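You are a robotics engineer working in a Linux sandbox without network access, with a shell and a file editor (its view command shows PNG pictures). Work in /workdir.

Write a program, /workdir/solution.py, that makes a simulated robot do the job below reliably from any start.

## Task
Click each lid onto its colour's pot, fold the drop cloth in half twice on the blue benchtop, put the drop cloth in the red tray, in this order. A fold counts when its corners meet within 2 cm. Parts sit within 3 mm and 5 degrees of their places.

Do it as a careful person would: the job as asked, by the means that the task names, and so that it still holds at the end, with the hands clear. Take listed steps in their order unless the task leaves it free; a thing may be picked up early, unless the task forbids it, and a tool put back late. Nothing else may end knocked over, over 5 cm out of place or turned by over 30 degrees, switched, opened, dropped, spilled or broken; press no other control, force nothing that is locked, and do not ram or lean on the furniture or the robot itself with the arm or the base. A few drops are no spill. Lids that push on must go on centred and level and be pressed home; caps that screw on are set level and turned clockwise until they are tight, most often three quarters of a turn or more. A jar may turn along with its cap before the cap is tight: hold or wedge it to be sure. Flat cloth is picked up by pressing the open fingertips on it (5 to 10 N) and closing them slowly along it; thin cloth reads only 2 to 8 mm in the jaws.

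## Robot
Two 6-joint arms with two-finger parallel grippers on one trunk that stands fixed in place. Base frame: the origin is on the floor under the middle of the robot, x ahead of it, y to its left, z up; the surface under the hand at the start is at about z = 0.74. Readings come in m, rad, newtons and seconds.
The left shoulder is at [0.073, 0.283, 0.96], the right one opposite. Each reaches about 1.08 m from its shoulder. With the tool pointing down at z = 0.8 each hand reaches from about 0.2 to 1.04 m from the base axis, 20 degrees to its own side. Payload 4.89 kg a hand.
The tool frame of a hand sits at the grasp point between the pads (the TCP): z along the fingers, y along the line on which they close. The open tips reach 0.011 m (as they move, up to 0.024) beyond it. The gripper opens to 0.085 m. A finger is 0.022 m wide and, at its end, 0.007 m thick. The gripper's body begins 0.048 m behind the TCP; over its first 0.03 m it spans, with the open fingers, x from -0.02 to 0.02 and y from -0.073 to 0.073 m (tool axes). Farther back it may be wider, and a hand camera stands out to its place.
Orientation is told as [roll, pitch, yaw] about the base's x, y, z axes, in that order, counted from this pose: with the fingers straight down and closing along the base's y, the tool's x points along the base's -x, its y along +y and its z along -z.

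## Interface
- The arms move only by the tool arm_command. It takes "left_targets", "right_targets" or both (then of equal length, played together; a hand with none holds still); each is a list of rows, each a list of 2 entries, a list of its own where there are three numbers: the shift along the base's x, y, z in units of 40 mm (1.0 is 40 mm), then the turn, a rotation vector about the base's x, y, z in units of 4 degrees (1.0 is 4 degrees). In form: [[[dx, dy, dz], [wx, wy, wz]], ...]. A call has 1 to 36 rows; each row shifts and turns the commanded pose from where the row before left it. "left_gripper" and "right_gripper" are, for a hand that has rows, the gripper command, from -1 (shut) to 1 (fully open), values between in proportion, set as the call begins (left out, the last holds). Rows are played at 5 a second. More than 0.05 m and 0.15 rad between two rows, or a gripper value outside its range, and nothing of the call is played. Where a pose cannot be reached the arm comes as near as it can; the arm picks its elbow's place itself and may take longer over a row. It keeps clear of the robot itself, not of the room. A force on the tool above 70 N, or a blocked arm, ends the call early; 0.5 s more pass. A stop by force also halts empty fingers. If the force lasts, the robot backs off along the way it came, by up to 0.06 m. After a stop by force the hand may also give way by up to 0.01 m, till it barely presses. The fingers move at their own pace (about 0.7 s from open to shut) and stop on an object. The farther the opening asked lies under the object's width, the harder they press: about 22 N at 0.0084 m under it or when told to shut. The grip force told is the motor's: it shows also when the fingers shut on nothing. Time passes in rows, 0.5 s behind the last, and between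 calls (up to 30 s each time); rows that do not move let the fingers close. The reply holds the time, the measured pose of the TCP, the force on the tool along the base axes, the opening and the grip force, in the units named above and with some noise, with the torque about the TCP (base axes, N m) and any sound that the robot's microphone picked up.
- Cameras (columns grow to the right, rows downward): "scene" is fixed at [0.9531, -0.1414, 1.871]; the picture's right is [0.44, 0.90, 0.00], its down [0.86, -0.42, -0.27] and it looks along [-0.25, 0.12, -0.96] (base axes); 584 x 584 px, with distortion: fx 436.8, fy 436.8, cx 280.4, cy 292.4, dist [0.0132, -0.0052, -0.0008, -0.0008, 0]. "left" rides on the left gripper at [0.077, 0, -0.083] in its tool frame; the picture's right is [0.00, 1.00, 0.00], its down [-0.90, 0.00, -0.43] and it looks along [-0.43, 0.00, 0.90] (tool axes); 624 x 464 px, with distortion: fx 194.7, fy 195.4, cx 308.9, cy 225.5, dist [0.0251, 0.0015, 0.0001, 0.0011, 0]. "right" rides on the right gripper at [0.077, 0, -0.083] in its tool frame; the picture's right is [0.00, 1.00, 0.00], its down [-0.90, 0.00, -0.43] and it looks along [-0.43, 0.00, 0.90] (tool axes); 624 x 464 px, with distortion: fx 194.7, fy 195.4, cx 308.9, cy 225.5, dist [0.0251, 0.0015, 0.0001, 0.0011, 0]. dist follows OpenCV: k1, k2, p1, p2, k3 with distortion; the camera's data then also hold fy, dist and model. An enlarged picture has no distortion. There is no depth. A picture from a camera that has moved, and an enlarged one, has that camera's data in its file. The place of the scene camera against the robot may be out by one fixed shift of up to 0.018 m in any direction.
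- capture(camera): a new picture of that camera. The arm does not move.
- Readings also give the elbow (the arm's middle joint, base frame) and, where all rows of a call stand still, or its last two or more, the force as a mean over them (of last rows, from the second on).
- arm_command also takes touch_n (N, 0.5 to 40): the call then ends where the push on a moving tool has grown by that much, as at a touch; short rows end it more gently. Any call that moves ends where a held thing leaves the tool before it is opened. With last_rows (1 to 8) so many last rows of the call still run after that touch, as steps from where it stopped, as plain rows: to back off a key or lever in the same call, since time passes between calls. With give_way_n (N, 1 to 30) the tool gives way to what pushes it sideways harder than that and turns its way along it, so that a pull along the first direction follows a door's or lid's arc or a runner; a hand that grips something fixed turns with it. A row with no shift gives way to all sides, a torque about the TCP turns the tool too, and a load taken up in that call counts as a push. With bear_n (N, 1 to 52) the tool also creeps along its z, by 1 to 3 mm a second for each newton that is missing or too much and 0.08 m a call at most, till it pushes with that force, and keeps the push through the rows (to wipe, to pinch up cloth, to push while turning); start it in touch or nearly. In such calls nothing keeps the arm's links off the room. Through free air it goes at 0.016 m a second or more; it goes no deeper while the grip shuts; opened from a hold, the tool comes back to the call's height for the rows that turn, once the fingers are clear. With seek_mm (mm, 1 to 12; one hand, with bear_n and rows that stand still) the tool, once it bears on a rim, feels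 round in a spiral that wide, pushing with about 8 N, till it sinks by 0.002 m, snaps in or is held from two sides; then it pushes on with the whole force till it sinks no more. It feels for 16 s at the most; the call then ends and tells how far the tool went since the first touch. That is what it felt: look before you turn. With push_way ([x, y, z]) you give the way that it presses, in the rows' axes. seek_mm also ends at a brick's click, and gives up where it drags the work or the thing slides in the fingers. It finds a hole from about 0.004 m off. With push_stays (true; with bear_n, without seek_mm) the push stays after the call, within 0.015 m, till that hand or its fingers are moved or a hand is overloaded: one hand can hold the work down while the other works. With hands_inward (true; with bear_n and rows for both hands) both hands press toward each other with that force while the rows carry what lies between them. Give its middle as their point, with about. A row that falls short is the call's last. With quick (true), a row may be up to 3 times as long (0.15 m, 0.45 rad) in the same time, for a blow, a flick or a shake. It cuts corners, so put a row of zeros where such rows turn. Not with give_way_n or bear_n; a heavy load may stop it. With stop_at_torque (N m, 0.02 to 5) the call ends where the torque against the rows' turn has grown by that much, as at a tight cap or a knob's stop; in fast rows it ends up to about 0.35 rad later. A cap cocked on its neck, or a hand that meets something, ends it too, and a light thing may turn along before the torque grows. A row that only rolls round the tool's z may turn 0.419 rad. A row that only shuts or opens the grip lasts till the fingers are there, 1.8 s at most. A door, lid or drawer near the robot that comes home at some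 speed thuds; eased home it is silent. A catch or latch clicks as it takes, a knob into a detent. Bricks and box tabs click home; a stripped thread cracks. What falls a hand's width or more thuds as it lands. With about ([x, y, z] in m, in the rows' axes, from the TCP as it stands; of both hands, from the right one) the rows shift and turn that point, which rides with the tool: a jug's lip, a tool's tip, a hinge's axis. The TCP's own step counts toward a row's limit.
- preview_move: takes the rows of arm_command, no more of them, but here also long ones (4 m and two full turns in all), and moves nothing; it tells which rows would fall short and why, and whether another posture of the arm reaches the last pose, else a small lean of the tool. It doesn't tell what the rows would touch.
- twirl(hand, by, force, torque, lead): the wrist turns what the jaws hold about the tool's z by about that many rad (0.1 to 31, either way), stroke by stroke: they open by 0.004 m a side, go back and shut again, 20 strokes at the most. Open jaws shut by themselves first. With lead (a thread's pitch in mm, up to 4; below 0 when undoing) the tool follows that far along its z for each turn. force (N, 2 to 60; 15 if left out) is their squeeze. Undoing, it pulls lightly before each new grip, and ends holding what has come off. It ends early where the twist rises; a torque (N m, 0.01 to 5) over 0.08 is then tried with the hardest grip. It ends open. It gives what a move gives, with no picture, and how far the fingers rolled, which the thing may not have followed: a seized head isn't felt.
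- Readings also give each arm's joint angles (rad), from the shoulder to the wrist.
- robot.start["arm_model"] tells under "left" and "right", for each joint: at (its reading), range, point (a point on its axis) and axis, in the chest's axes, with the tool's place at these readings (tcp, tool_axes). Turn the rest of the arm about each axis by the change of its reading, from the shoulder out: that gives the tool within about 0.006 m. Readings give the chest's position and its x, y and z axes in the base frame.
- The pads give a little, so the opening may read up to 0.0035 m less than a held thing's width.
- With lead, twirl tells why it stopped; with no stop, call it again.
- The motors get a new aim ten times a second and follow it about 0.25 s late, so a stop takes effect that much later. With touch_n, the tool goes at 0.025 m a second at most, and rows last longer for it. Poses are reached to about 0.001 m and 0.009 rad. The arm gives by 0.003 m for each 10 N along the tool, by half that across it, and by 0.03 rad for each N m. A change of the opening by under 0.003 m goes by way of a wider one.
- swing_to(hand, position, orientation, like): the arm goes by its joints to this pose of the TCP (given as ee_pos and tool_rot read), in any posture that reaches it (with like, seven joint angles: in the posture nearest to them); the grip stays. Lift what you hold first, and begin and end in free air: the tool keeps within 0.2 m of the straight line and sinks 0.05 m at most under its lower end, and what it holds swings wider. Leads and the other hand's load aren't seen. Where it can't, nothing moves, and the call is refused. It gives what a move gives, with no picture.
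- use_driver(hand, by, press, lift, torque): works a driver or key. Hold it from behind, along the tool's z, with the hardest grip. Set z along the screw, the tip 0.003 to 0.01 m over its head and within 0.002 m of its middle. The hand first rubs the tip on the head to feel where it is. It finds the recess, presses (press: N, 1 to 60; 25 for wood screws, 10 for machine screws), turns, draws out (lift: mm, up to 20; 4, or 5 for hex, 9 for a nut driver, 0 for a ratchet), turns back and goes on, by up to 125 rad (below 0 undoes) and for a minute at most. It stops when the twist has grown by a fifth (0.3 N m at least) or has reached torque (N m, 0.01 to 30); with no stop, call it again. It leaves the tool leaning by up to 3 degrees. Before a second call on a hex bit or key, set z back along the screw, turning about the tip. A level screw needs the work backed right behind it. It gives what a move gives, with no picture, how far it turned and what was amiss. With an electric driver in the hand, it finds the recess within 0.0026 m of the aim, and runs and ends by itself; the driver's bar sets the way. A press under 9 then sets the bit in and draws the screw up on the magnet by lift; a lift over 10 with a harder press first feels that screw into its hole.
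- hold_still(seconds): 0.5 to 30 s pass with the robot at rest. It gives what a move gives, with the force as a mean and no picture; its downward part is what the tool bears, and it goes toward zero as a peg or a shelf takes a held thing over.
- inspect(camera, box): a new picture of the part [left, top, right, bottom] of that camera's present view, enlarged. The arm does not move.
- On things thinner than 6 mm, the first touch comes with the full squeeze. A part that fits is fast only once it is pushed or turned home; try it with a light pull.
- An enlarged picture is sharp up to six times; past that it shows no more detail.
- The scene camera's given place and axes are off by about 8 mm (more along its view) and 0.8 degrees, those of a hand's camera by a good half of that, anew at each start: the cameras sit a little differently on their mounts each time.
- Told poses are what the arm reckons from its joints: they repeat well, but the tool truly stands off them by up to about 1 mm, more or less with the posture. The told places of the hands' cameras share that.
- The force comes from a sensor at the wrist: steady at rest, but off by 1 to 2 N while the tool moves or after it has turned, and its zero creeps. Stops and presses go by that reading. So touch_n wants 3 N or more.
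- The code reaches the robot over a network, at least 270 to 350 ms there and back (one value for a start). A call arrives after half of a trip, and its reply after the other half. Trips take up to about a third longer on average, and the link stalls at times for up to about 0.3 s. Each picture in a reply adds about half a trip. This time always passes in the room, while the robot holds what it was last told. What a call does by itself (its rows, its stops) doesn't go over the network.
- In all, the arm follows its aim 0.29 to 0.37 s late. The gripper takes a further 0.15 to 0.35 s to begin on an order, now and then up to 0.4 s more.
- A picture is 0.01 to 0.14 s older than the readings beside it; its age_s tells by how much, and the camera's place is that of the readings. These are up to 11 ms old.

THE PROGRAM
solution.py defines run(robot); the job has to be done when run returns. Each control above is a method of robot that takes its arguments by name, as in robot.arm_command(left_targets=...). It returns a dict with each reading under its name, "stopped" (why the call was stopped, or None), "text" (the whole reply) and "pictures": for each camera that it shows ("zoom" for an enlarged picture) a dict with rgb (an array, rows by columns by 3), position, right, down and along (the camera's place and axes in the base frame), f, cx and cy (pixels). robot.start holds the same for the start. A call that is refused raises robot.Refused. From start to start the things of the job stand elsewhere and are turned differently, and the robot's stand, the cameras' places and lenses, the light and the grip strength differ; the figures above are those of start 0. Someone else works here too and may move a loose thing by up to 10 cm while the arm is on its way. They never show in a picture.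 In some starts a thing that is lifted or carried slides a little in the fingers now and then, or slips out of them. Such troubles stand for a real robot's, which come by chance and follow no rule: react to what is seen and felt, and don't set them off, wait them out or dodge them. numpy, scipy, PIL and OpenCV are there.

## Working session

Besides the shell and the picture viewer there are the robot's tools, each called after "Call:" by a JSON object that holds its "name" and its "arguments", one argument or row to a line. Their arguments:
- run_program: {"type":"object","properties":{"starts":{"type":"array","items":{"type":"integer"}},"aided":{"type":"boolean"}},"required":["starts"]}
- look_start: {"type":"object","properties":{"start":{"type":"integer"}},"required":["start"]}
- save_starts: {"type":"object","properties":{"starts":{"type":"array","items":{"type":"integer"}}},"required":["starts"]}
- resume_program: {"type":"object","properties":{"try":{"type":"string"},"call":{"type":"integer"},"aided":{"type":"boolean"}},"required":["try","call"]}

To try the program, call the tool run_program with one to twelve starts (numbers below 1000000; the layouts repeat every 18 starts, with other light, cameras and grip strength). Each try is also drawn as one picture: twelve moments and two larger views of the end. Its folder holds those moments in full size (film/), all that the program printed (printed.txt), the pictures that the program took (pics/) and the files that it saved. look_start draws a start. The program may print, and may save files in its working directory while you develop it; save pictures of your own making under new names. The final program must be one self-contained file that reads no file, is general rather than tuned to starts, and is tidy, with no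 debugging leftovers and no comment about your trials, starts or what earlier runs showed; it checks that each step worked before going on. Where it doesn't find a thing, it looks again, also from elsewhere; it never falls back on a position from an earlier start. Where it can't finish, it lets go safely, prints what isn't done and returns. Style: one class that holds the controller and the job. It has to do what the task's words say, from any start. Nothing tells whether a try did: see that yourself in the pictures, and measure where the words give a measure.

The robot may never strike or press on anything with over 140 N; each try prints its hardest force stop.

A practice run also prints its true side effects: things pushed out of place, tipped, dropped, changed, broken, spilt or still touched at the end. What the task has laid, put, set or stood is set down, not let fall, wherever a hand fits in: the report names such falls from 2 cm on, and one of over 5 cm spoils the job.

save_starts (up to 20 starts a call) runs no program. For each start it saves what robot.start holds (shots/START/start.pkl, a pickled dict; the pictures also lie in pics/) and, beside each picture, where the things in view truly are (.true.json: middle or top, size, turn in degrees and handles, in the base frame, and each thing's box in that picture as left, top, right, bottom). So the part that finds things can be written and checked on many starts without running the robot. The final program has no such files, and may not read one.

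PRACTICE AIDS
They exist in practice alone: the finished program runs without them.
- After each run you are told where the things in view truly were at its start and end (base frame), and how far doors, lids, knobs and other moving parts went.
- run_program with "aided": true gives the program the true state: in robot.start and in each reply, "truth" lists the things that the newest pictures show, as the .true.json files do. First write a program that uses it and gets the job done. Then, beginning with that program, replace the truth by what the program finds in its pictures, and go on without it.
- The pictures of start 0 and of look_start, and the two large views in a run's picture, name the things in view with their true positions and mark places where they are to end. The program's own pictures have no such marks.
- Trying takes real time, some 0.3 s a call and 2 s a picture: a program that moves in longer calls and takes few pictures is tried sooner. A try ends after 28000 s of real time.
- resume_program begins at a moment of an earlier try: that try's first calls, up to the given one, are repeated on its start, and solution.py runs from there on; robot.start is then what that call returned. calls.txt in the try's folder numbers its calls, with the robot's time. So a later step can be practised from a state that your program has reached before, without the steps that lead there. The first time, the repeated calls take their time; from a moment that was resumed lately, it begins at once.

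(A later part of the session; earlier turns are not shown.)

```bash
cd /workdir && ls && cat runs/054_start243/log.txt | head -100; ls runs/054_start243; grep -il leant runs/05*/*.txt
```

```text
__pycache__
build.py
keep
mk
old
pics
py
runs
shots
solution.py
src
start0
tools
START 05:03:02
VARIANT {'run': '047_start243', 'lids': ['green', 'pink']}
1 capture scene 
2 204.5  l n7 [0.7407, 0.143, 0.8839] F[0.9, 1.0, -0.5] g22 op 0.0000 
=> free_spot [0.622, 0.0648, 0.74] 
3 208.8  l n17 [0.42, 0.5499, 1.0243] F[1.7, 1.3, -0.7] g22 op 0.0000 
4 inspect scene 
=> likeliest [0.771, 0.139, 0.758] 
5 preview every row is in reach
6 214.2  l n17 [0.7802, 0.1655, 0.8535] F[0.7, 1.6, 0.7] g22 op 0.0000 
7 inspect left 
8 preview every row is in reach
9 218.7  l n13 [0.799, 0.1396, 0.8537] F[0.3, 0.0, 0.0] g22 op 0.0000 
10 inspect left 
11 preview every row is in reach
12 223.2  l n13 [0.7806, 0.1132, 0.8537] F[1.9, -1.4, -1.7] g22 op 0.0000 
13 inspect left 
TRUE green [0.775, 0.143, 0.746] 180
=> likeliest [0.773, 0.141, 0.758] 
=> fit_lid [[0.7748, 0.1419, 0.746], [0.0001, 0.0005, 1.0]] 
15 228.7  l n13 [0.7746, 0.1421, 0.8052] F[1.1, -0.2, 0.0] g22 op 0.0000 
16 232.8 {'touch_n': 4} l n16 [0.7744, 0.1421, 0.7663] F[-0.3, 0.0, 0.4] g20 op 0.0000 stopped in row 16 (left hand): the force on the tool changed by as much as was asked; the commanded pose now lies on the row's line, as far along as t 
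17 234.3  l n3 [0.7746, 0.142, 0.7674] F[0.4, 0.0, -0.9] g0 op 0.0188 
18 236.7  l n7 [0.7742, 0.1418, 0.8283] F[-0.4, 1.0, -1.4] g0 op 0.0188 
19 238.9  l n6 [0.7499, 0.1805, 1.0548] F[-0.5, 0.7, -0.8] g0 op 0.0181 heard: thud 
20 244.1  l n21 [0.7543, 0.2037, 1.0299] F[2.6, -0.1, -0.3] g0 op 0.0181 r n21 [0.7352, 0.0973, 1.0303] F[7.1, -6.0, -6.4] g23 op 0.0000 
21 246.1  r n5 [0.7424, 0.1363, 1.0301] F[7.5, -6.2, -6.8] g0 op 0.0540 
22 248.5 {'touch_n': 8} r n7 [0.7473, 0.1642, 1.0303] F[0.0, -0.1, -0.6] g0 op 0.0540 
23 250.2  r n1 [0.7473, 0.1641, 1.0302] F[-0.5, -0.1, 0.1] g0 op 0.0300 
24 251.8  r n1 [0.7473, 0.1641, 1.0302] F[-0.1, 0.2, -0.1] g0 op 0.0540 
25 253.8  r n5 [0.7338, 0.0849, 1.0298] F[-0.6, 0.7, -0.1] g0 op 0.0540 
26 258.9  r n21 [0.4194, -0.5502, 1.0246] F[-7.0, 6.2, 7.2] g0 op 0.0540 
27 264.3  l n22 [0.6221, 0.0641, 0.7943] F[0.3, 1.2, -0.4] g0 op 0.0181 
28 267.5 {'touch_n': 4} l n11 [0.6214, 0.0649, 0.7648] F[-1.1, -0.7, 0.5] g0 op 0.0181 
29 269.1  l n1 [0.6215, 0.0649, 0.7648] F[-1.2, -1.1, 0.8] g24 op 0.0000 
=> turn_over True 
30 273.9  l n19 [0.4196, 0.549, 1.0241] F[-1.3, 0.4, -0.4] g24 op 0.0000 
31 inspect scene 
=> likeliest [0.763, 0.149, 0.758] 
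33 279.2  l n17 [0.7719, 0.1745, 0.8532] F[-2.1, -0.3, 1.4] g24 op 0.0000 
34 inspect left 
36 283.6  l n13 [0.7897, 0.1486, 0.8536] F[-1.7, -0.8, 0.8] g24 op 0.0000 
37 inspect left 
39 288.1  l n13 [0.7717, 0.1224, 0.8537] F[-0.3, -1.8, -1.3] g24 op 0.0000 
40 inspect left 
TRUE green [0.768, 0.154, 0.746] 180
=> likeliest [0.765, 0.153, 0.758] 
=> fit_lid [[0.7675, 0.1532, 0.7472], [0.0599, -0.0004, 0.9982]] 
42 293.4  l n13 [0.7663, 0.153, 0.8066] F[0.3, 0.1, 0.2] g25 op 0.0000 
43 297.5 {'touch_n': 4} l n16 [0.7671, 0.1525, 0.7663] F[-2.0, -0.7, 1.4] g20 op 0.0000 stopped in row 16 (left hand): the force on the tool changed by as much as was asked; the commanded pose now lies on the row's line, as far along as t 
44 299.1  l n3 [0.7672, 0.1525, 0.7676] F[-1.5, -1.4, 1.1] g0 op 0.0188 
45 301.5  l n7 [0.7664, 0.1525, 0.8281] F[-1.6, -0.4, -0.4] g0 op 0.0188 
46 303.6  l n6 [0.7499, 0.1806, 1.0535] F[-1.5, 0.7, 0.0] g0 op 0.0188 
47 308.8  l n21 [0.7538, 0.2042, 1.0302] F[1.8, -1.2, 0.7] g0 op 0.0188 r n21 [0.7357, 0.097, 1.0307] F[-0.3, -0.1, -0.2] g0 op 0.0540 
48 310.8  r n5 [0.7427, 0.1366, 1.0301] F[-0.1, 0.1, -0.2] g0 op 0.0540 
49 313.1 {'touch_n': 8} r n7 [0.747, 0.1639, 1.0308] F[-0.5, 0.2, 0.1] g0 op 0.0540 
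50 314.7  r n1 [0.7469, 0.1638, 1.0307] F[-0.5, 0.1, 0.1] g26 op 0.0396 
51 316.9  l n1 [0.7537, 0.2043, 1.0304] F[1.3, -0.8, 0.7] g24 op 0.0000 
52 318.9  l n5 [0.7676, 0.2836, 1.03] F[1.6, -1.3, 1.0] g25 op 0.0000 
53 323.1  l n16 [0.4195, 0.5505, 1.0246] F[-1.6, -0.1, -0.7] g24 op 0.0000 
54 327.1  r n25 [0.7461, 0.1769, 1.0534] F[-5.2, 5.1, 6.7] g26 op 0.0396 right hand out of reach, approached as far as the arm can: row 15 (row 15: joint 3 at its end (1 is at the shoulder); short by 0.003 m and 0.105 rad) 
55 330.2 {'touch_n': 4} r n11 [0.7463, 0.1768, 1.0242] F[0.3, 0.2, 0.4] g26 op 0.0396 
56 331.9  r n1 [0.7463, 0.1768, 1.0243] F[0.0, -0.3, 0.5] g0 op 0.0536 heard: thud 
=> turn_over True 
57 337.4  r n23 [0.4202, -0.5489, 1.0247] F[-0.8, 0.8, 1.4] g0 op 0.0536 
58 inspect scene 
=> likeliest [0.739, 0.173, 0.758] 
60 342.5  l n16 [0.7479, 0.1995, 0.8533] F[-3.0, 0.2, 2.1] g24 op 0.0000 
61 inspect left 
63 347.1  l n13 [0.7668, 0.1734, 0.8538] F[-1.5, -0.1, -0.4] g24 op 0.0000 
64 inspect left 
66 351.6  l n13 [0.7487, 0.1472, 0.8538] F[-0.6, -1.8, -1.3] g24 op 0.0000 
67 inspect left 
TRUE green [0.744, 0.177, 0.746] 0
=> likeliest [0.741, 0.177, 0.758] 
=> fit_lid [[0.7435, 0.1766, 0.746], [0.0015, -0.0011, 1.0]] 
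69 357.1  l n13 [0.7432, 0.1767, 0.805] F[-0.9, -0.3, -0.4] g24 op 0.0000 
70 360.6 {'touch_n': 4} l n16 [0.7439, 0.1771, 0.7753] F[-0.7, -0.3, 1.5] g20 op 0.0000 stopped in row 13 (left hand): the force on the tool changed by as much as was asked; the commanded pose now lies on the row's line, as far along as t 
71 362.3  l n3 [0.7437, 0.1769, 0.8249] F[-0.7, 0.3, -0.8] g24 op 0.0000 
=> turn_over False 
72 364.7  l n7 [0.8302, 0.2442, 0.8841] F[-0.3, 0.4, 0.6] g24 op 0.0000 
=> free_spot [0.622, 0.0648, 0.74] 
73 369.0  l n17 [0.419, 0.5502, 1.0244] F[-0.6, 0.0, 0.2] g25 op 0.0000 
74 inspect scene 
=> likeliest [0.86, 0.244, 0.758] 
76 374.4  l n17 [0.8683, 0.2707, 0.8534] F[-1.7, 0.6, 1.9] g24 op 0.0000 
77 inspect left 
79 378.8  l n13 [0.8866, 0.2448, 0.8535] F[-1.1, -0.4, 0.8] g24 op 0.0000 
80 inspect left 
82 383.1  l n13 [0.8684, 0.2184, 0.8536] F[-0.6, -0.8, -1.4] g24 op 0.0000 
83 inspect left 
TRUE pink [0.866, 0.244, 0.752] 180
=> likeliest [0.866, 0.244, 0.758] 
=> fit_lid [[0.866, 0.2433, 0.7584], [0.5386, 0.1554, 0.8281]] 
85 387.6  l n5 [0.8522, 0.2399, 0.8263] F[-0.3, -0.6, -1.3] g0 op 0.0340 
86 390.0 {'touch_n': 5} l n7 [0.8522, 0.2402, 0.8055] F[1.0, -0.5, 1.0] g0 op 0.0340 
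87 391.6  l n1 [0.8522, 0.2402, 0.8056] F[1.2, -0.6, 0.6] g0 op 0.0041 
88 393.6  l n5 [0.8521, 0.2401, 0.8476] F[0.0, -0.9, -0.9] g0 op 0.0041 
89 395.2  l n1 [0.8521, 0.2401, 0.8477] F[-0.1, -1.0, -0.6] g0 op 0.0260 
90 397.8  l n8 [0.8526, 0.2603, 0.8976] F[0.8, -0.3, 0.1] g0 op 0.0260 
calls.txt
film
film.png
log.txt
pics
printed.txt
solution.py
runs/053_start243/log.txt
```

```bash
cd /workdir && cat mk; wc -l src/*.py; cat src/a_head.py src/a_move.py src/b_see.py
```

```text
#!/bin/bash
cd /workdir; cat src/[a-z]_*.py "$@" > solution.py; python3 -m py_compile solution.py && wc -l solution.py
   73 src/a_head.py
   93 src/a_move.py
  251 src/b_see.py
  151 src/c_lids.py
  130 src/c_stray.py
  284 src/d_cloth.py
   42 src/z_run.py
 1024 total
"""Click the lids onto their pots, fold the drop cloth twice and lay it in the red tray."""
import cv2
import numpy as np
from scipy import ndimage
from scipy.optimize import least_squares, minimize
from scipy.spatial.transform import Rotation

X, Y, Z = np.eye(3)
SIDE = {"left": 1, "right": -1}
HANDS = tuple(SIDE)
STEPS = ("click the lids on", "fold the cloth", "fold it a second time", "put it in the tray")

# Sizes of the things and of the hand (m).
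BENCH = 0.74
CLOTH_TOP = BENCH + 0.0015
LID_RADIUS, LID_HEIGHT = 0.020, 0.012
PAINT_RADIUS, POT_HEIGHT, POT_BASE = 0.0133, 0.0363, 0.006
SEAT = 0.028                                # a closed lid stands this much higher than a loose one
CLOTH_SIZE = (0.3, 0.4)
FOLDED_BREADTH, FOLDED_LENGTH = 0.152, 0.2
FOUR_LAYERS = 0.0035                        # the least that the twice folded cloth reads in the jaws
TRAY_SIZE, TRAY_HEIGHT, TRAY_FLOOR = (0.28, 0.21), 0.03, 0.004
TIP = 0.0243                                # shut fingertips beyond the TCP
CAMERA = np.array([0.077, 0.0, -0.083])     # hand camera in the tool frame
BENCH_COLOUR = np.array([92, 122, 156])     # in white light

# Parts of a hand camera's picture that are enlarged.
WIDE = [104, 0, 520, 310]
CLOSE = [162, 70, 462, 294]


def unit(vector):
    return vector / np.linalg.norm(vector)


def level(point, z=BENCH):
    return np.array([point[0], point[1], z])


def turn(axis, degrees):
    return Rotation.from_rotvec(np.radians(degrees) * axis).as_matrix()


def heading(vector):
    return np.degrees(np.arctan2(vector[1], vector[0]))


def outside(corners, point):
    """How far a point lies outside an outline on the bench; negative within it."""
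    return -cv2.pointPolygonTest(corners[:, :2].astype(np.float32), (float(point[0]), float(point[1])), True)


def alike(hue, other):
    return np.linalg.norm(hue - other) < 0.24


def attitude(yaw=0.0, lean=0.0):
    """Tool axes with the fingers pointing down, leant forward and then turned about the vertical."""
    return turn(Z, yaw) @ turn(Y, -lean) @ np.diag([-1.0, 1.0, -1.0])


class Job:
    """The controller and the job. A pose is (place of the shut fingertips, tool axes)."""

    def __init__(self, robot):
        self.robot = robot
        self.reply = robot.start
        self.aim = {hand: self.pose(hand) for hand in HANDS}
        self.mount_error = {camera: np.zeros(6) for camera in ("scene",) + HANDS}
        self.bench = self.cloth = self.tray = None      # corners: near right, near left, far left, far right
        self.pots = []
        self.to_do = STEPS

    # ------------------------------------------------------------------ moving

    def pose(self, hand):
        axes = Rotation.from_euler("xyz", self.reply[hand + "_tool_rot"]).as_matrix() @ attitude()
        return np.array(self.reply[hand + "_ee_pos"]) + TIP * axes[:, 2], axes

    def opening(self, hand):
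        return self.reply[hand + "_opening"]

    @staticmethod
    def change(start, end):
        """The TCP's shift (m) and turn (rad) from one pose to another."""
        return (end[0] - start[0] - TIP * (end[1][:, 2] - start[1][:, 2]),
                Rotation.from_matrix(end[1] @ start[1].T).as_rotvec())

    def row(self, start, end):
        shift, twist = self.change(start, end)
        return [(shift / 0.04).tolist(), (np.degrees(twist) / 4).tolist()]

    def stands_at(self, hand, pose):
        shift, twist = self.change(self.pose(hand), pose)
        return np.linalg.norm(shift) < 0.002 and np.linalg.norm(twist) < 0.02

    def play(self, paths, opening=None, **options):
        """Plays an equally long list of poses for each hand. False if the robot cut it short."""
        for first in range(0, max(map(len, paths.values())), 36):
            call = dict(options)
            for hand, path in paths.items():
                poses = [self.aim[hand]] + path[first:first + 36]
                call[hand + "_targets"] = [self.row(*pair) for pair in zip(poses, poses[1:])]
                if opening is not None:
                    call[hand + "_gripper"] = float(opening / 0.0425 - 1)
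            self.reply = self.robot.arm_command(**call)
            cut = bool(self.reply["stopped"]) or "out of reach" in self.reply["text"]
            for hand, path in paths.items():
                last = path[first:first + 36][-1]
                self.aim[hand] = last if not cut and self.stands_at(hand, last) else self.pose(hand)
            if cut:
                return False
        return True

    def move(self, *waypoints, opening=None, step=0.04, rest=0, **options):
        """Goes straight from waypoint to waypoint (each a pose by hand), at most a step in each row."""
        paths = {hand: [self.aim[hand]] for hand in waypoints[0]}
        for waypoint in waypoints:
            changes = {hand: self.change(path[-1], waypoint[hand]) for hand, path in paths.items()}
            rows = 1 + int(max(max(np.linalg.norm(shift) / step, np.linalg.norm(twist) / 0.13)
                               for shift, twist in changes.values()))
            for hand, path in paths.items():
                place, axes = path[-1]
                path += [(place + part * (waypoint[hand][0] - place),
                          Rotation.from_rotvec(part * changes[hand][1]).as_matrix() @ axes)
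                         for part in np.arange(1, rows + 1) / rows]
        return self.play({hand: path[1:] + path[-1:] * rest for hand, path in paths.items()}, opening, **options)

    def shifted(self, hands, shift):
        return {hand: (self.aim[hand][0] + shift, self.aim[hand][1]) for hand in hands}

    def travel(self, poses, opening=None):
        """Moves through free air, above everything on the bench, and comes to rest."""
        def raised(some):
            return {hand: (level(some[hand][0], max(some[hand][0][2], BENCH + 0.06)), some[hand][1]) for hand in poses}

        arrived = self.move(raised(self.aim), raised(poses), poses, opening=opening, rest=1)
        if arrived and not all(self.stands_at(hand, pose) for hand, pose in poses.items()):
            arrived = self.move(poses, rest=1)
        return arrived

    def park(self, *hands):
        """Takes the hands out of the scene camera's view of the bench."""
        poses = {hand: (np.array([0.42, 0.55 * SIDE[hand], 1.0]), attitude()) for hand in hands}
        poses = {hand: pose for hand, pose in poses.items() if not self.stands_at(hand, pose)}
        if poses:
            self.travel(poses)

    def reaches(self, hand, pose):
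        """Whether the arm gets there with a little to spare."""
        farther = pose[0] + 0.012 * X, pose[1]
        reply = self.robot.preview_move(**{hand + "_targets": [self.row(self.aim[hand], farther)]})
        return hand + " hand would fall short" not in reply["text"]

    def first_in_reach(self, hand, pose_for, choices):
        """The first of the choices whose pose the arm reaches, else the last."""
        return next((choice for choice in choices[:-1] if self.reaches(hand, pose_for(choice))), choices[-1])

    def hand_for(self, pose):
        """The right hand if it gets there, else the left. The other one makes room."""
        self.park("left")
        if self.reaches("right", pose):
            return "right"
        self.park("right")
        return "left"

    # ------------------------------------------------------------------ pictures

    def look(self, camera, part=None):
        if part is None:
            return self.prepare(camera, self.robot.capture(camera=camera)["pictures"][camera])
        return self.prepare(camera, self.robot.inspect(camera=camera, box=part)["pictures"]["zoom"])

    def look_from_above(self, middle, half):
        """The scene camera's enlarged picture of a square of the bench."""
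        whole = dict(self.robot.start["pictures"]["scene"], camera="scene", mount=np.eye(3))
        columns, rows = self.project(whole, self.grid(level(middle), half, half, half))
        size = np.array(np.shape(whole["rgb"])[1::-1])
        first = np.clip([columns.min(), rows.min()], 0, size - 100)
        last = np.clip([columns.max(), rows.max()], 100, size)
        return self.look("scene", [int(side) for side in (*first, *last)])

    def look_by_hand(self, hand, target, distance, yaw=0.0):
        """Brings the hand's camera before the target, with the fingers shut and out of the way."""
        def pose(lean):
            axes = attitude(yaw, lean)
            return level(target) - distance * attitude(yaw, lean + 8)[:, 2] + axes @ (TIP * Z - CAMERA), axes

        self.travel({hand: pose(self.first_in_reach(hand, pose, (12, 22, 32)))}, 0.0)
        return self.look(hand, WIDE)

    def prepare(self, camera, picture):
        """Adds what later steps need: the mount's axes and log colours relative to the bench's."""
        log = np.log(cv2.GaussianBlur(np.asarray(picture["rgb"], np.float32), (0, 0), 0.6) + 8)
        some = cv2.blur(log, (3, 3))[::3, ::3].reshape(-1, 3)
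        blueness = some[:, 2] - some[:, 0]
        counts, steps = np.histogram(blueness, np.arange(0, 0.75, 0.02), weights=np.exp(8 * blueness.clip(0, 0.3)))
        commonest = steps[np.argmax(ndimage.gaussian_filter1d(counts, 1))] + 0.01
        apart = np.abs(blueness - commonest)
        bench = np.median(some[apart <= apart.min() + 0.04], axis=0)
        mount = self.pose(camera)[1] if camera in HANDS else np.eye(3)
        return dict(picture, camera=camera, mount=mount, tone=log - bench)

    def viewpoint(self, picture):
        """The camera's place and axes (as rows), with the error of its mount taken out."""
        shift, twist = self.mount_error[picture["camera"]].reshape(2, 3) @ picture["mount"].T
        axes = np.array([picture["right"], picture["down"], picture["along"]])
        return picture["position"] + shift, Rotation.from_rotvec(twist).apply(axes)

    def project(self, picture, points):
        eye, axes = self.viewpoint(picture)
        local = (points - eye) @ axes.T
        depth = np.maximum(local[..., 2], 1e-3)
        x, y = np.clip(local[..., 0] / depth, -4, 4), np.clip(local[..., 1] / depth, -4, 4)
        k1, k2, p1, p2, k3 = picture.get("dist", np.zeros(5))
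        r2 = x * x + y * y
        radial = 1 + r2 * (k1 + r2 * (k2 + r2 * k3))
        x, y = (x * radial + 2 * p1 * x * y + p2 * (r2 + 2 * x * x),
                y * radial + 2 * p2 * x * y + p1 * (r2 + 2 * y * y))
        return picture["cx"] + picture["f"] * x, picture["cy"] + picture.get("fy", picture["f"]) * y

    def tones(self, picture, points):
        """The colours seen at a two-dimensional array of points; NaN outside the picture."""
        columns, rows = self.project(picture, points)
        return cv2.remap(picture["tone"], columns.astype(np.float32), rows.astype(np.float32),
                         cv2.INTER_LINEAR, borderValue=(np.nan,) * 3)

    @staticmethod
    def grid(middle, half_u, half_v, step, u=X):
        """A level array of points: rows advance along u, columns to its left."""
        along, across = (step * np.arange(-round(half / step), round(half / step) + 1) for half in (half_u, half_v))
        return middle + along[:, None, None] * u + across[None, :, None] * np.cross(Z, u)

    def fit_mounts(self, pictures, middle):
        """Finds the mount errors at which all pictures agree on where the cloth's paint spots lie."""
        step, patch, search = 0.001, 18, 40
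        points = self.grid(level(middle, CLOTH_TOP), 0.19, 0.24, step)
        flats = [cv2.GaussianBlur(np.nan_to_num(self.tones(p, points)), (0, 0), 1.2) for p in pictures]
        border = patch + search
        inner = flats[0].mean(axis=2)[border:-border, border:-border]
        features = cv2.goodFeaturesToTrack(inner, 60, 0.01, 22, blockSize=15)
        if features is None:
            return False
        sightings = []
        for spot, (j, i) in enumerate(features[:, 0].astype(int) + border):
            template = flats[0][i - patch:i + patch + 1, j - patch:j + patch + 1]
            for index, flat in enumerate(flats):
                match = cv2.matchTemplate(flat[i - border:i + border + 1, j - border:j + border + 1],
                                          template, cv2.TM_CCOEFF_NORMED)
                if match.max() > 0.9:
                    sightings.append((spot, index, points[i, j] + step * level(self.summit(match) - search, 0)))
        spots, indices, places = map(np.array, zip(*sightings))
        cameras = list(self.mount_error)
        owner = np.array([cameras.index(pictures[k]["camera"]) for k in indices])
        mounts = np.array([pictures[k]["mount"] for k in indices])
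        eyes = np.array([pictures[k]["position"] for k in indices])
        usual = np.outer([1.0, 0.6, 0.6], [0.01] * 3 + [0.012] * 3)

        def disagreement(scaled):
            errors = (scaled.reshape(3, 6) * usual)[owner]
            origins = eyes + np.einsum("nij,nj->ni", mounts, errors[:, :3])
            rays = Rotation.from_rotvec(np.einsum("nij,nj->ni", mounts, errors[:, 3:])).apply(places - eyes)
            hits = (origins + rays * ((CLOTH_TOP - origins[:, 2]) / rays[:, 2])[:, None])[:, :2]
            means = np.column_stack([np.bincount(spots, c) / np.bincount(spots) for c in hits.T])
            return np.r_[(hits - means[spots]).ravel() / 0.0005, scaled]

        rough = least_squares(disagreement, np.zeros(18), loss="soft_l1")
        fine = least_squares(disagreement, rough.x, loss="cauchy")
        self.mount_error = dict(zip(cameras, fine.x.reshape(3, 6) * usual))
        agreeing = np.linalg.norm(fine.fun[:-18].reshape(-1, 2), axis=1) < 2
        return np.bincount(indices[agreeing], minlength=len(pictures)).min() >= 8

    @staticmethod
    def summit(score):
        """The row and column of the highest score, to a fraction of a cell."""
        i, j = np.clip(np.unravel_index(np.argmax(score), score.shape), 1, np.array(score.shape) - 2)
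        lines = np.array([score[i - 1:i + 2, j], score[i, j - 1:j + 2]])
        bend = np.maximum(2 * lines[:, 1] - lines[:, 0] - lines[:, 2], 1e-9)
        return np.array([i, j]) + np.clip((lines[:, 2] - lines[:, 0]) / (2 * bend), -1, 1)

    # ------------------------------------------------------------------ finding lids and pots

    @staticmethod
    def unshaded(tone):
        """A colour with its brightness played down, so that shade counts for little."""
        return tone - 0.7 * tone.mean(axis=-1, keepdims=True)

    @staticmethod
    def hue(tone):
        """A unit vector for a strong colour and about zero for black, whatever the sheen on it."""
        colour = np.exp(tone) * BENCH_COLOUR
        chroma = colour - colour.mean()
        return chroma / max(np.linalg.norm(chroma), 40)

    def circles(self, picture, middle, half, radius):
        """Rough middles of round outlines of this radius, at the height of the given middle."""
        step = 0.0015
        points = self.grid(middle, half, half, step)
        flat = cv2.GaussianBlur(np.nan_to_num(self.unshaded(self.tones(picture, points))), (0, 0), 0.8)
        du, dv = np.gradient(flat, axis=(0, 1))
        uu, vv, uv = (du * du).sum(axis=2), (dv * dv).sum(axis=2), (du * dv).sum(axis=2)
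        offsets = self.grid(np.zeros(3), radius + 0.004, radius + 0.004, step)
        ring = np.exp(-((np.linalg.norm(offsets, axis=2) - radius) / step) ** 2)
        angle = 2 * np.arctan2(offsets[..., 1], offsets[..., 0])
        score = sum(cv2.filter2D(part / (uu + vv + 0.002), -1, ring * wave(angle) / ring.sum())
                    for part, wave in ((uu - vv, np.cos), (2 * uv, np.sin)))
        peaks = (score > 0.4) & (score == ndimage.maximum_filter(score, round(2 * radius / step)))
        return points[peaks][np.argsort(-score[peaks])]

    def fit_disc(self, picture, top, radius, height=0.0):
        """Fits the outline of a standing cylinder of one colour: (middle of its top, colour, share seen)."""
        angles = np.radians(np.arange(0, 360, 5))
        normals = np.column_stack([np.cos(angles), np.sin(angles), 0 * angles])
        eye = self.viewpoint(picture)[0]
        for span in (0.005, 0.0025):
            inside = np.nan_to_num(self.tones(picture, top + normals[:, None] * np.linspace(0.2, 0.75, 6)[:, None] * radius))
            tone = np.median(inside, axis=(0, 1))
            facing = normals @ (eye - top) > radius
            radii = radius + span * np.linspace(-1.5, 1.5, 31)
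            rays = (top - height * facing[:, None] * Z)[:, None] + normals[:, None] * radii[:, None]
            change = np.nan_to_num(self.unshaded(self.tones(picture, rays) - tone))
            ground = change[np.arange(len(rays)), 18 + np.linalg.norm(change[:, 18:], axis=2).argmax(axis=1)]
            beyond = np.clip(np.einsum("nrc,nc->nr", change, ground) / ((ground ** 2).sum(axis=1)[:, None] + 0.01), 0, 1)
            rise = ndimage.gaussian_filter1d(beyond, 1.5, axis=1, order=1).clip(0)
            shifts = self.grid(np.zeros(3), span, span, span / 10)
            score = sum(np.interp(radius + shifts @ normal, radii, row) for normal, row in zip(normals, rise))
            top = top + level(self.summit(score) - 10, 0) * span / 10
        edged = np.mean(beyond[:, 15:24].max(axis=1) - beyond[:, :8].max(axis=1) > 0.5)
        even = np.mean(np.linalg.norm((np.exp(inside) - np.exp(tone)) * BENCH_COLOUR, axis=2) < 25)
        return top, self.hue(tone), edged * even

    # ------------------------------------------------------------------ finding bench, cloth and tray

    def surfaces(self, picture, points):
        """Masks that tell what is seen at the points."""
        tone = cv2.GaussianBlur(self.tones(picture, points), (3, 3), 0)
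        light, warm, red = tone.mean(axis=2), tone[..., 0] - tone[..., 2], tone[..., 0] - tone[..., 1]
        tinge = red - 0.52 * warm               # zero from the bench's blue through its glare to white
        bench = (np.abs(tinge) < 0.06) & (warm > -0.15) & (warm < 0.38) & (light > -0.9)
        tray = (red > 0.85) & (red > 0.72 * warm) & (light < 0.25)
        cream = (light > 0.05) & (warm > 0.47) & (tinge < -0.02) & (np.abs(red - 0.31) < 0.17)
        paint = (light > -0.3) & (np.abs(tinge) > 0.06) | (light > 0.1) & (warm > 0.64)
        return {"bench": bench, "tray": tray, "cream": cream, "cloth": cream | paint & ~tray}

    @staticmethod
    def box(mask, points, least_area):
        """The rectangle round a mask's main parts (near right, near left, far left, far right), or None."""
        labels, count = ndimage.label(ndimage.binary_opening(mask, np.ones((3, 3))))
        areas = np.bincount(labels.ravel())[1:] * np.sum((points[1, 0] - points[0, 0]) ** 2)
        if count == 0 or areas.max() < least_area:
            return None
        kept = points[np.isin(labels, 1 + np.flatnonzero(areas > 0.15 * areas.max()))]
        corners = cv2.boxPoints(cv2.minAreaRect(kept[:, :2].astype(np.float32)))
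        order = np.argsort([-heading(c) for c in corners - corners.mean(axis=0)])
        corners = np.array([level(c) for c in corners[order]])
        return np.roll(corners, -np.argmax([unit(side)[1] for side in np.roll(corners, -1, axis=0) - corners]), axis=0)

    @staticmethod
    def frame(corners):
        """A four-sided outline's forward and leftward axes, its depth and its width."""
        across = corners[1] + corners[2] - corners[0] - corners[3]
        u = np.cross(unit(across), Z)
        return u, unit(across), (corners[2] + corners[3] - corners[0] - corners[1]) @ u / 2, np.linalg.norm(across) / 2

    def cloth_corner(self, picture, corner, way_a, way_b, span=0.015):
        """A corner from the two edges that run away from it along the given ways, or None."""
        for inward, along in ((way_a, way_b), (way_b, way_a), (way_a, way_b)):
            points = self.grid(level(corner, CLOTH_TOP) + 0.04 * along, span + 0.005, 0.03, 0.001, -inward)
            share = self.surfaces(picture, points)["cloth"].mean(axis=1)
            edge = int(np.argmax(np.cumsum(share - 0.4)))
            if not 2 < edge < len(share) - 3:
                return None
            corner = corner - inward * 0.001 * (edge + 1 - len(share) // 2)
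        return corner

    def find_bench(self, picture):
        """The corners of the bench, which the robot faces squarely."""
        points = self.grid(level([1.0, 0.0]), 0.7, 1.1, 0.004)
        blue = self.surfaces(picture, points)["bench"]
        if blue.mean() < 0.05:
            return None
        rows, columns = (np.flatnonzero(count > 0.3 * count.max())[[0, -1]] for count in (blue.sum(axis=1), blue.sum(axis=0)))
        return points[rows[[0, 0, 1, 1]], columns[[0, 1, 1, 0]]]

    def find_front(self, picture, y):
        """Sets the bench's front edge exactly, from a near picture of it."""
        points = self.grid(level([self.bench[0, 0], y]), 0.03, 0.2, 0.001)
        share = self.surfaces(picture, points)["bench"].mean(axis=1)
        if share.max() > 0.1 > 2 * share.min():
            self.bench[:2, 0] = points[np.argmax(share > share.max() / 2), 0, 0]

    def find_cloth(self, picture):
        """The corners of the cloth, open or folded, if all of it is in view."""
        points = self.bench_grid(CLOTH_TOP)
        corners = self.box(self.surfaces(picture, points)["cream"], points, 0.008)
        if corners is None or not self.in_view(picture, corners):
            return None
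        fine = [self.cloth_corner(picture, c, unit(corners[k - 1] - c), unit(corners[k - 3] - c))
                for k, c in enumerate(corners)]
        return np.array([c if f is None else f for c, f in zip(corners, fine)])

    def find_tray(self, picture):
        """The tray's corners. What looks red both at its foot and at its rim is its footprint."""
        foot, rim = self.bench_grid(BENCH + 0.004), self.bench_grid(BENCH + TRAY_HEIGHT)
        corners = self.box(self.surfaces(picture, foot)["tray"] & self.surfaces(picture, rim)["tray"], foot, 0.006)
        if corners is None or np.abs(np.sort(self.frame(corners)[2:]) - np.sort(TRAY_SIZE)).max() > 0.02:
            return None
        return corners

    def bench_grid(self, z):
        u, _, depth, width = self.frame(self.bench)
        return self.grid(level(self.bench.mean(axis=0), z), depth / 2 + 0.05, width / 2 + 0.1, 0.002, u)

    def in_view(self, picture, corners):
        middle = corners.mean(axis=0)
        return bool(np.isfinite(self.tones(picture, middle + 1.02 * (corners - middle)[None])).all())
```

```bash
cd /workdir && cat src/c_lids.py src/c_stray.py src/z_run.py
```

```text
    # ------------------------------------------------------------------ getting to know the bench

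    def search(self, find, what, hand, guess):
        """Looks where a thing should be, then from above, then along the bench."""
        if guess is not None:
            found = find(self.look_by_hand(hand, guess.mean(axis=0), 0.36))
            if found is not None:
                return found
        self.park(*HANDS)
        found = find(self.look("scene"))
        for y in (-0.5, -0.25, 0.0, 0.25):
            if found is None:
                found = find(self.look_by_hand(hand, [0.8, y], 0.42, 60 * (y - 0.4 * SIDE[hand])))
        if found is None:
            raise RuntimeError(f"{what} is nowhere to be seen")
        return found

    def survey(self):
        """Finds bench, cloth and tray, and sets the three cameras right against the cloth's pattern."""
        self.bench = self.search(self.find_bench, "the bench", "right", None)
        self.cloth = self.search(self.find_cloth, "the cloth", "right", None)
        for _ in range(2):
            self.mount_error = {camera: np.zeros(6) for camera in self.mount_error}
            middle = self.cloth.mean(axis=0)
            self.park(*HANDS)
            pictures = [self.look_from_above(middle, 0.25)]
            for hand, side in SIDE.items():
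                pictures += [self.look_by_hand(hand, middle - 0.02 * X + 0.07 * side * Y, distance, side * yaw)
                             for distance, yaw in ((0.27, 50), (0.17, -10), (0.27, -70))]
                self.park(hand)
            if self.fit_mounts(pictures, middle):
                self.bench = self.search(self.find_bench, "the bench", "right", None)
                self.tray = self.search(self.find_tray, "the tray", "right", None)
                self.cloth = self.search(self.find_cloth, "the cloth", "right", None)
                return
            self.cloth = self.search(self.find_cloth, "the cloth", "right", None)
        raise RuntimeError("the cameras do not agree on where the cloth lies")

    # ------------------------------------------------------------------ lids

    def discs(self, views, z, radius, height, least):
        """The round things of one kind in pictures of squares of the bench, the clearest first."""
        fits = [self.fit_disc(picture, rough, radius, height)
                for picture, middle in views for rough in self.circles(picture, level(middle, z), 0.28, radius)]
        found = []
        for place, hue, share in sorted(fits, key=lambda fit: -fit[2]):
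            if share > least and all(np.linalg.norm(place - other["place"]) > 0.03 for other in found):
                found.append({"place": place, "hue": hue, "share": share})
        return found

    def disc_near(self, picture, thing, radius, height):
        """The exact place of a lid or pot if it is still about where it was, else None."""
        for rough in self.circles(picture, thing["place"], 0.05, radius):
            place, hue, share = self.fit_disc(picture, rough, radius, height)
            if share > 0.55 and alike(hue, thing["hue"]) and np.linalg.norm(place - thing["place"]) < 0.025:
                return place
        return None

    def find_lids_and_pots(self, by_hand):
        """Brings the list of pots up to date and returns the lids that lie loose."""
        squares = [self.bench[0] + part * (self.bench[1] - self.bench[0]) + 0.24 * X for part in (0.8, 0.5)]
        if by_hand:
            views = [(self.look_by_hand("left", middle - 0.05 * X, 0.42), middle) for middle in squares]
        else:
            self.park(*HANDS)
            views = [(self.look_from_above(middle, 0.28), middle) for middle in squares]
        for seen in self.discs(views, BENCH + POT_HEIGHT, PAINT_RADIUS, 0.0, 0.7)[::-1]:
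            if outside(self.cloth, seen["place"]) > 0:
                pot = self.pot_for(seen)
                if pot is None:
                    self.pots.append(dict(seen, closed=False))
                elif seen["share"] > 0.85 or not pot["closed"]:
                    pot.update(place=seen["place"], closed=False)
        return [lid for lid in self.discs(views, BENCH + LID_HEIGHT, LID_RADIUS, LID_HEIGHT, 0.45)
                if not any(alike(lid["hue"], pot["hue"]) if pot["closed"]
                           else np.linalg.norm(level(lid["place"]) - level(pot["place"])) < 0.03 for pot in self.pots)]

    def pot_for(self, thing):
        return next((pot for pot in self.pots if alike(pot["hue"], thing["hue"])), None)

    def free_yaw(self, lid, others):
        """The turn of the hand at which the open fingers keep clear of cloth, pots and other lids."""
        def merit(yaw):
            fingers = [level(lid["place"]) + turn(Z, yaw) @ [x, y, 0] for x in (-0.013, 0, 0.011) for y in (-0.036, 0.036)]
            rooms = [outside(self.cloth, finger) for finger in fingers]
            for things, radius in ((others, LID_RADIUS + 0.003), (self.pots, 0.045)):
                rooms += [np.linalg.norm(finger - level(thing["place"])) - radius for finger in fingers for thing in things]
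            return min(*rooms, 0.012) - abs(yaw) * 3e-5

        return max(range(-90, 91, 10), key=merit)

    def close_pot(self, lid, pot, others):
        """Takes the lid to its pot and presses it on. False if things were not as seen or it did not click."""
        hand, yaw = "left", self.free_yaw(lid, others)
        beyond = pot["place"] + 0.033 * X
        lean = self.first_in_reach(hand, lambda lean: (beyond + 0.02 * Z, attitude(0, lean)), (12, 18, 24, 30))

        def at(place, rise, yaw=0.0):
            """The pose that holds a lid level over this place, risen so far from the bench."""
            return {hand: (level(place, BENCH + 0.0005 + 0.011 * np.sin(np.radians(lean)) + rise), attitude(yaw, lean))}

        if not self.travel(at(lid["place"], 0.056, yaw), 0.054):
            return False
        home = self.disc_near(self.look(hand, CLOSE), lid, LID_RADIUS, LID_HEIGHT)
        if home is None:
            return False
        self.move(at(home, 0.03, yaw), step=0.015)
        if not self.move(at(home, 0.0, yaw), step=0.005, rest=1, touch_n=8):
            return False
        self.move(at(home, 0.0, yaw), opening=0.025)
        if not self.holds_lid(hand):
            self.move(self.shifted([hand], 0), opening=0.054)
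            return False
        self.move(at(home, 0.046, yaw), at(beyond, 0.046), step=0.03, rest=1)
        mouth = self.disc_near(self.look(hand, CLOSE), pot, PAINT_RADIUS, 0.0) if self.holds_lid(hand) else None
        if mouth is not None:
            self.move(at(mouth, 0.045), step=0.02, rest=1)
            pot.update(place=mouth, closed=self.holds_lid(hand) and self.press_home(hand, at(mouth, SEAT - 0.008)))
        if not pot["closed"] and self.holds_lid(hand):
            self.move(at(self.aim[hand][0], 0.048), step=0.02)
            self.move(at(home, 0.046, yaw), at(home, 0.025, yaw), step=0.03)
            self.move(at(home, 0.0, yaw), step=0.003, touch_n=4)
        self.move(self.shifted([hand], 0), opening=0.049)
        self.move(self.shifted([hand], 0.035 * Z), step=0.02)
        return pot["closed"]

    def holds_lid(self, hand):
        return abs(self.opening(hand) - 2 * LID_RADIUS) < 0.004

    def press_home(self, hand, below):
        """Touches down and presses. True if the lid clicked."""
        for step, force in ((0.002, 4), (0.001, 15)):
            self.move(below, step=step, touch_n=force)
            if "snap" in self.reply["text"]:
                return True
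        return False

    def close_pots(self):
        fruitless = 0
        while fruitless < 6:
            lids = self.find_lids_and_pots(by_hand=fruitless % 3 == 2)
            if self.pots and all(pot["closed"] for pot in self.pots) and (not lids or fruitless > 2):
                return
            fruitless += 1
            while lids:
                lid = lids.pop(0)
                pot = self.pot_for(lid)
                if pot is not None and not pot["closed"] and self.close_pot(lid, pot, lids):
                    fruitless = 0
        raise RuntimeError("a lid or its pot was not found, or the lid would not click on")

    # ------------------------------------------------------------------ a lid that has slipped out

    def silhouette(self, picture, middle, axes, height):
        """The outline in a picture of a cylinder as wide as a lid."""
        angles = np.radians(np.arange(0, 360, 6))
        rims = np.column_stack([np.cos(angles), np.sin(angles), np.resize([-0.5, 0.5], len(angles))])
        pixels = self.project(picture, middle + rims * [LID_RADIUS + 0.0007, LID_RADIUS + 0.0007, height + 0.0014] @ axes.T)
        return cv2.convexHull(np.column_stack(pixels).astype(np.float32))[:, 0]

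    def signs_of(self, picture, own_pot):
        """For each pixel: 1 where it shows this pot's lid, -1 where not, 0 where a pot may hide or mimic it."""
        colour = np.exp(picture["tone"]) * BENCH_COLOUR
        light = colour.mean(axis=2, keepdims=True)
        hue = (colour - light) / np.maximum(np.linalg.norm(colour - light, axis=2, keepdims=True), 0.5 * light + 10)
        rivals = [0.65 * self.hue(np.zeros(3))] + [pot["hue"] for pot in self.pots if pot is not own_pot]
        own = np.argmin([np.linalg.norm(hue - some, axis=2) for some in [own_pot["hue"]] + rivals], axis=0) == 0
        if np.linalg.norm(own_pot["hue"]) < 0.6:
            own &= light[..., 0] < 75
        signs = np.where(own, 1.0, -1.0)
        for pot in self.pots:
            outline = self.silhouette(picture, level(pot["place"], BENCH + 0.023), np.eye(3), 0.034)
            covered = cv2.fillConvexPoly(np.zeros(own.shape, np.uint8), outline.round().astype(np.int32), 1) > 0
            signs[covered & (~own | (pot is own_pot))] = -0.1
        return signs

    def likeliest(self, pictures, pot, near, half):
        """The rough place of this pot's lid, however it lies."""
        points = self.grid(level(near, BENCH + 0.018), half, half, 0.002)
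        votes = sum(np.nan_to_num(self.tones(dict(picture, tone=self.signs_of(picture, pot)), points)).clip(0)
                    for picture in pictures)
        votes = cv2.GaussianBlur(votes, (0, 0), 5) - 0.3 * np.linalg.norm(points - near, axis=2)
        ranked = points.reshape(-1, 3)[np.argsort(-votes, axis=None)]
        return next(place for place in ranked if outside(self.cloth, place) > 0 > outside(self.bench, place) + 0.01)

    def fit_lid(self, pictures, pot, near):
        """The middle and the upward axis of this pot's lid, which rests on the bench or the pots' base, or None."""
        sums = [np.cumsum(cv2.GaussianBlur(self.signs_of(picture, pot), (0, 0), 1.5), axis=1) for picture in pictures]
        near = self.likeliest(pictures, pot, near, 0.1)

        def lying(guess):
            axes = Rotation.from_rotvec(level(guess[3:], 0)).as_matrix()
            height = LID_RADIUS * np.linalg.norm(axes[:2, 2]) + LID_HEIGHT / 2 * abs(axes[2, 2])
            return level(near + 0.02 * guess[:3], BENCH + POT_BASE * (1 + np.sin(3 * guess[2])) / 2 + height), axes

        def misfit(guess):
            area = 0.0
            for picture, row_sums in zip(pictures, sums):
                outline = self.silhouette(picture, *lying(guess), LID_HEIGHT)
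                rises = (np.roll(outline[:, 1], -1) - np.roll(outline[:, 1], 1)) / 2
                pixel = np.linalg.norm(near - picture["position"]) / picture["f"]
                area += ndimage.map_coordinates(row_sums, outline.T[::-1], order=1, mode="nearest") @ rises * pixel ** 2
            return -area / len(pictures) / (np.pi * LID_RADIUS ** 2)

        guesses = [np.zeros(5)] + [np.r_[0, 0, 0, 1.1 * turn(Z, yaw)[:2, 0]] for yaw in range(0, 360, 45)]
        best = min((minimize(misfit, guess, method="Nelder-Mead", tol=0.01,
                             options={"initial_simplex": guess + 0.3 * np.eye(6, 5)}) for guess in guesses),
                   key=lambda fit: fit.fun)
        middle, axes = lying(best.x)
        return (middle, axes[:, 2] * np.sign(axes[2, 2])) if best.fun < -0.15 else None

    def free_spot(self, lids):
        """A clear place before the pots that both hands reach."""
        def merit(spot):
            rooms = [np.linalg.norm(spot - level(lid["place"])) - LID_RADIUS for lid in lids]
            return min(*rooms, outside(self.cloth, spot), 0.05) - 0.03 * spot[1]

        middle = level([self.bench[0, 0] + 0.1, np.mean([pot["place"][1] for pot in self.pots])])
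        return max(self.grid(middle, 0.05, 0.12, 0.01).reshape(-1, 3), key=merit)

    def lay_flat(self, middle, axis, spot):
        """Takes a lid that stands on edge by its top, which clears the pots, and tips it over on the spot."""
        hand, yaw = "left", heading(axis) % 180 - 90
        among_pots = any(np.linalg.norm(pot["place"] - middle) < 0.055 for pot in self.pots)
        top = level(middle + 0.016 * unit(Z - axis[2] * axis), BENCH + (0.041 if among_pots else 0.035))
        lean = self.first_in_reach(hand, lambda lean: (top + 0.04 * Z, turn(Y, -lean) @ attitude(yaw)), (0, 10, 20))
        axes = turn(Y, -lean) @ attitude(yaw)
        self.travel({hand: (top + 0.02 * Z, axes)}, 0.034)
        self.move({hand: (top, axes)}, step=0.004, rest=1, touch_n=5)
        self.move(self.shifted([hand], 0), opening=0.004)
        self.move(self.shifted([hand], 0.042 * Z), step=0.01)
        if self.opening(hand) > 0.007:
            self.move({hand: (spot - 0.02 * Y + 0.082 * Z, attitude())}, step=0.02)
            self.move({hand: (spot + 0.045 * Z, turn(X, -40) @ attitude())}, step=0.02, rest=1)
            self.move(self.shifted([hand], -0.013 * Z), step=0.003, touch_n=4)
        self.move(self.shifted([hand], 0), opening=0.026)
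        self.move(self.shifted([hand], 0.015 * Y), self.shifted([hand], 0.02 * Y + 0.05 * Z), step=0.01)

    def turn_over(self, middle, spot):
        """Feels for the lid's hollow. If that is up, lifts the lid on spread fingers and passes it to the
        right hand, which sets it down on the spot. False if it already lies right way up."""
        lean = self.first_in_reach("left", lambda lean: (middle + 0.05 * Z, attitude(0, lean)), (0, 10, 20))
        self.travel({"left": (middle + 0.035 * Z, attitude(0, lean))}, 0.0)
        self.move(self.shifted(["left"], -0.045 * Z), step=0.003, touch_n=4)
        if self.aim["left"][0][2] > middle[2] + 0.011 * np.sin(np.radians(lean)):
            self.move(self.shifted(["left"], 0.05 * Z), step=0.02)
            return False
        self.move(self.shifted(["left"], 0.0015 * Z), opening=0.018, rest=2)
        self.move(self.shifted(["left"], 0.06 * Z), step=0.01)
        meeting, swing = np.array([0.75, 0.18, BENCH + 0.29]), turn(Z, -10 - lean)     # a wrist hangs 0.17 m lower
        giving, taking, way = swing @ turn(X, -90) @ attitude(0, lean), swing @ turn(X, 90) @ attitude(90), swing @ Y
        self.move({"left": (meeting, attitude(0, lean))})
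        if (self.travel({"left": (meeting, giving), "right": (meeting - 0.06 * way, taking)})
                and self.move({"right": (meeting - 0.02 * way, taking)}, opening=0.054, step=0.01)
                and self.move({"right": (meeting + 0.008 * way, taking)}, step=0.005, rest=1, touch_n=8)):
            self.move(self.shifted(["right"], 0), opening=0.03)
        holder, other = ("right", "left") if self.holds_lid("right") else HANDS
        loose = {"left": 0.0, "right": 0.054}
        self.move(self.shifted([other], 0), opening=loose[other])
        self.move(self.shifted([other], 0.08 * SIDE[other] * way), step=0.02)
        self.park(other)
        self.move({holder: (meeting, attitude())}, {holder: (spot + 0.03 * Z, attitude())}, rest=1)
        self.move(self.shifted([holder], -0.03 * Z), step=0.003, touch_n=4)
        self.move(self.shifted([holder], 0), opening=loose[holder])
        return True

    def retrieve(self, pot, others):
        """Finds the lid that has slipped out and, where need be, lays it right way up on a clear place."""
        near, spot = self.aim["left"][0], self.free_spot(others)
        for _ in range(5):
            self.park(*HANDS)
            near = self.likeliest([self.look_from_above(near, 0.3)], pot, near, 0.3)
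            found = self.fit_lid([self.look_by_hand("left", near, 0.19, yaw) for yaw in (70, 0, -70)], pot, near)
            if found is None:
                continue
            middle, axis = found
            if middle[2] > BENCH + 0.018:
                self.lay_flat(middle, axis, spot)
            elif not self.turn_over(middle, spot):
                return

    # ------------------------------------------------------------------ the job

    def release(self):
        """Lowers whatever the hands still hold until it lies on something, lets it go and lifts the hands."""
        hands = [hand for hand in HANDS if self.holds_lid(hand) or 0.001 < self.opening(hand) < 0.012]
        if hands:
            self.move({hand: (level(self.aim[hand][0], BENCH + 0.012), self.aim[hand][1]) for hand in hands},
                      step=0.01, touch_n=5)
            self.move(self.shifted(hands, 0), opening=0.054)
            self.move(self.shifted(hands, 0.07 * Z), step=0.02)

    def handle_cloth(self):
        """Does the step that the cloth's state calls for, again if it has left the cloth as it was."""
        steps, attempts = (self.fold_once, self.fold_again, self.put_in_tray), [0, 0, 0]
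        self.park("left")
        self.tray = self.search(self.find_tray, "the tray", "right", self.tray)
        while (done := self.cloth_steps_done()) < len(steps):
            self.to_do = STEPS[1 + done:]
            if attempts[done] == 5:
                raise RuntimeError("the cloth could not be taken up")
            try:
                steps[done](attempts[done])
            except RuntimeError as trouble:
                print(f"Looking again, since {trouble}.")
                self.release()
            attempts[done] += 1

    def run(self):
        try:
            self.survey()
            self.close_pots()
            self.to_do = STEPS[1:]
            self.handle_cloth()
            print("The lids are on, and the cloth lies folded twice in the tray.")
        except (RuntimeError, self.robot.Refused) as trouble:
            print(f"Not done: {'; '.join(self.to_do)}. Reason: {trouble}.")
            self.release()
        self.park(*HANDS)


def run(robot):
    Job(robot).run()
```

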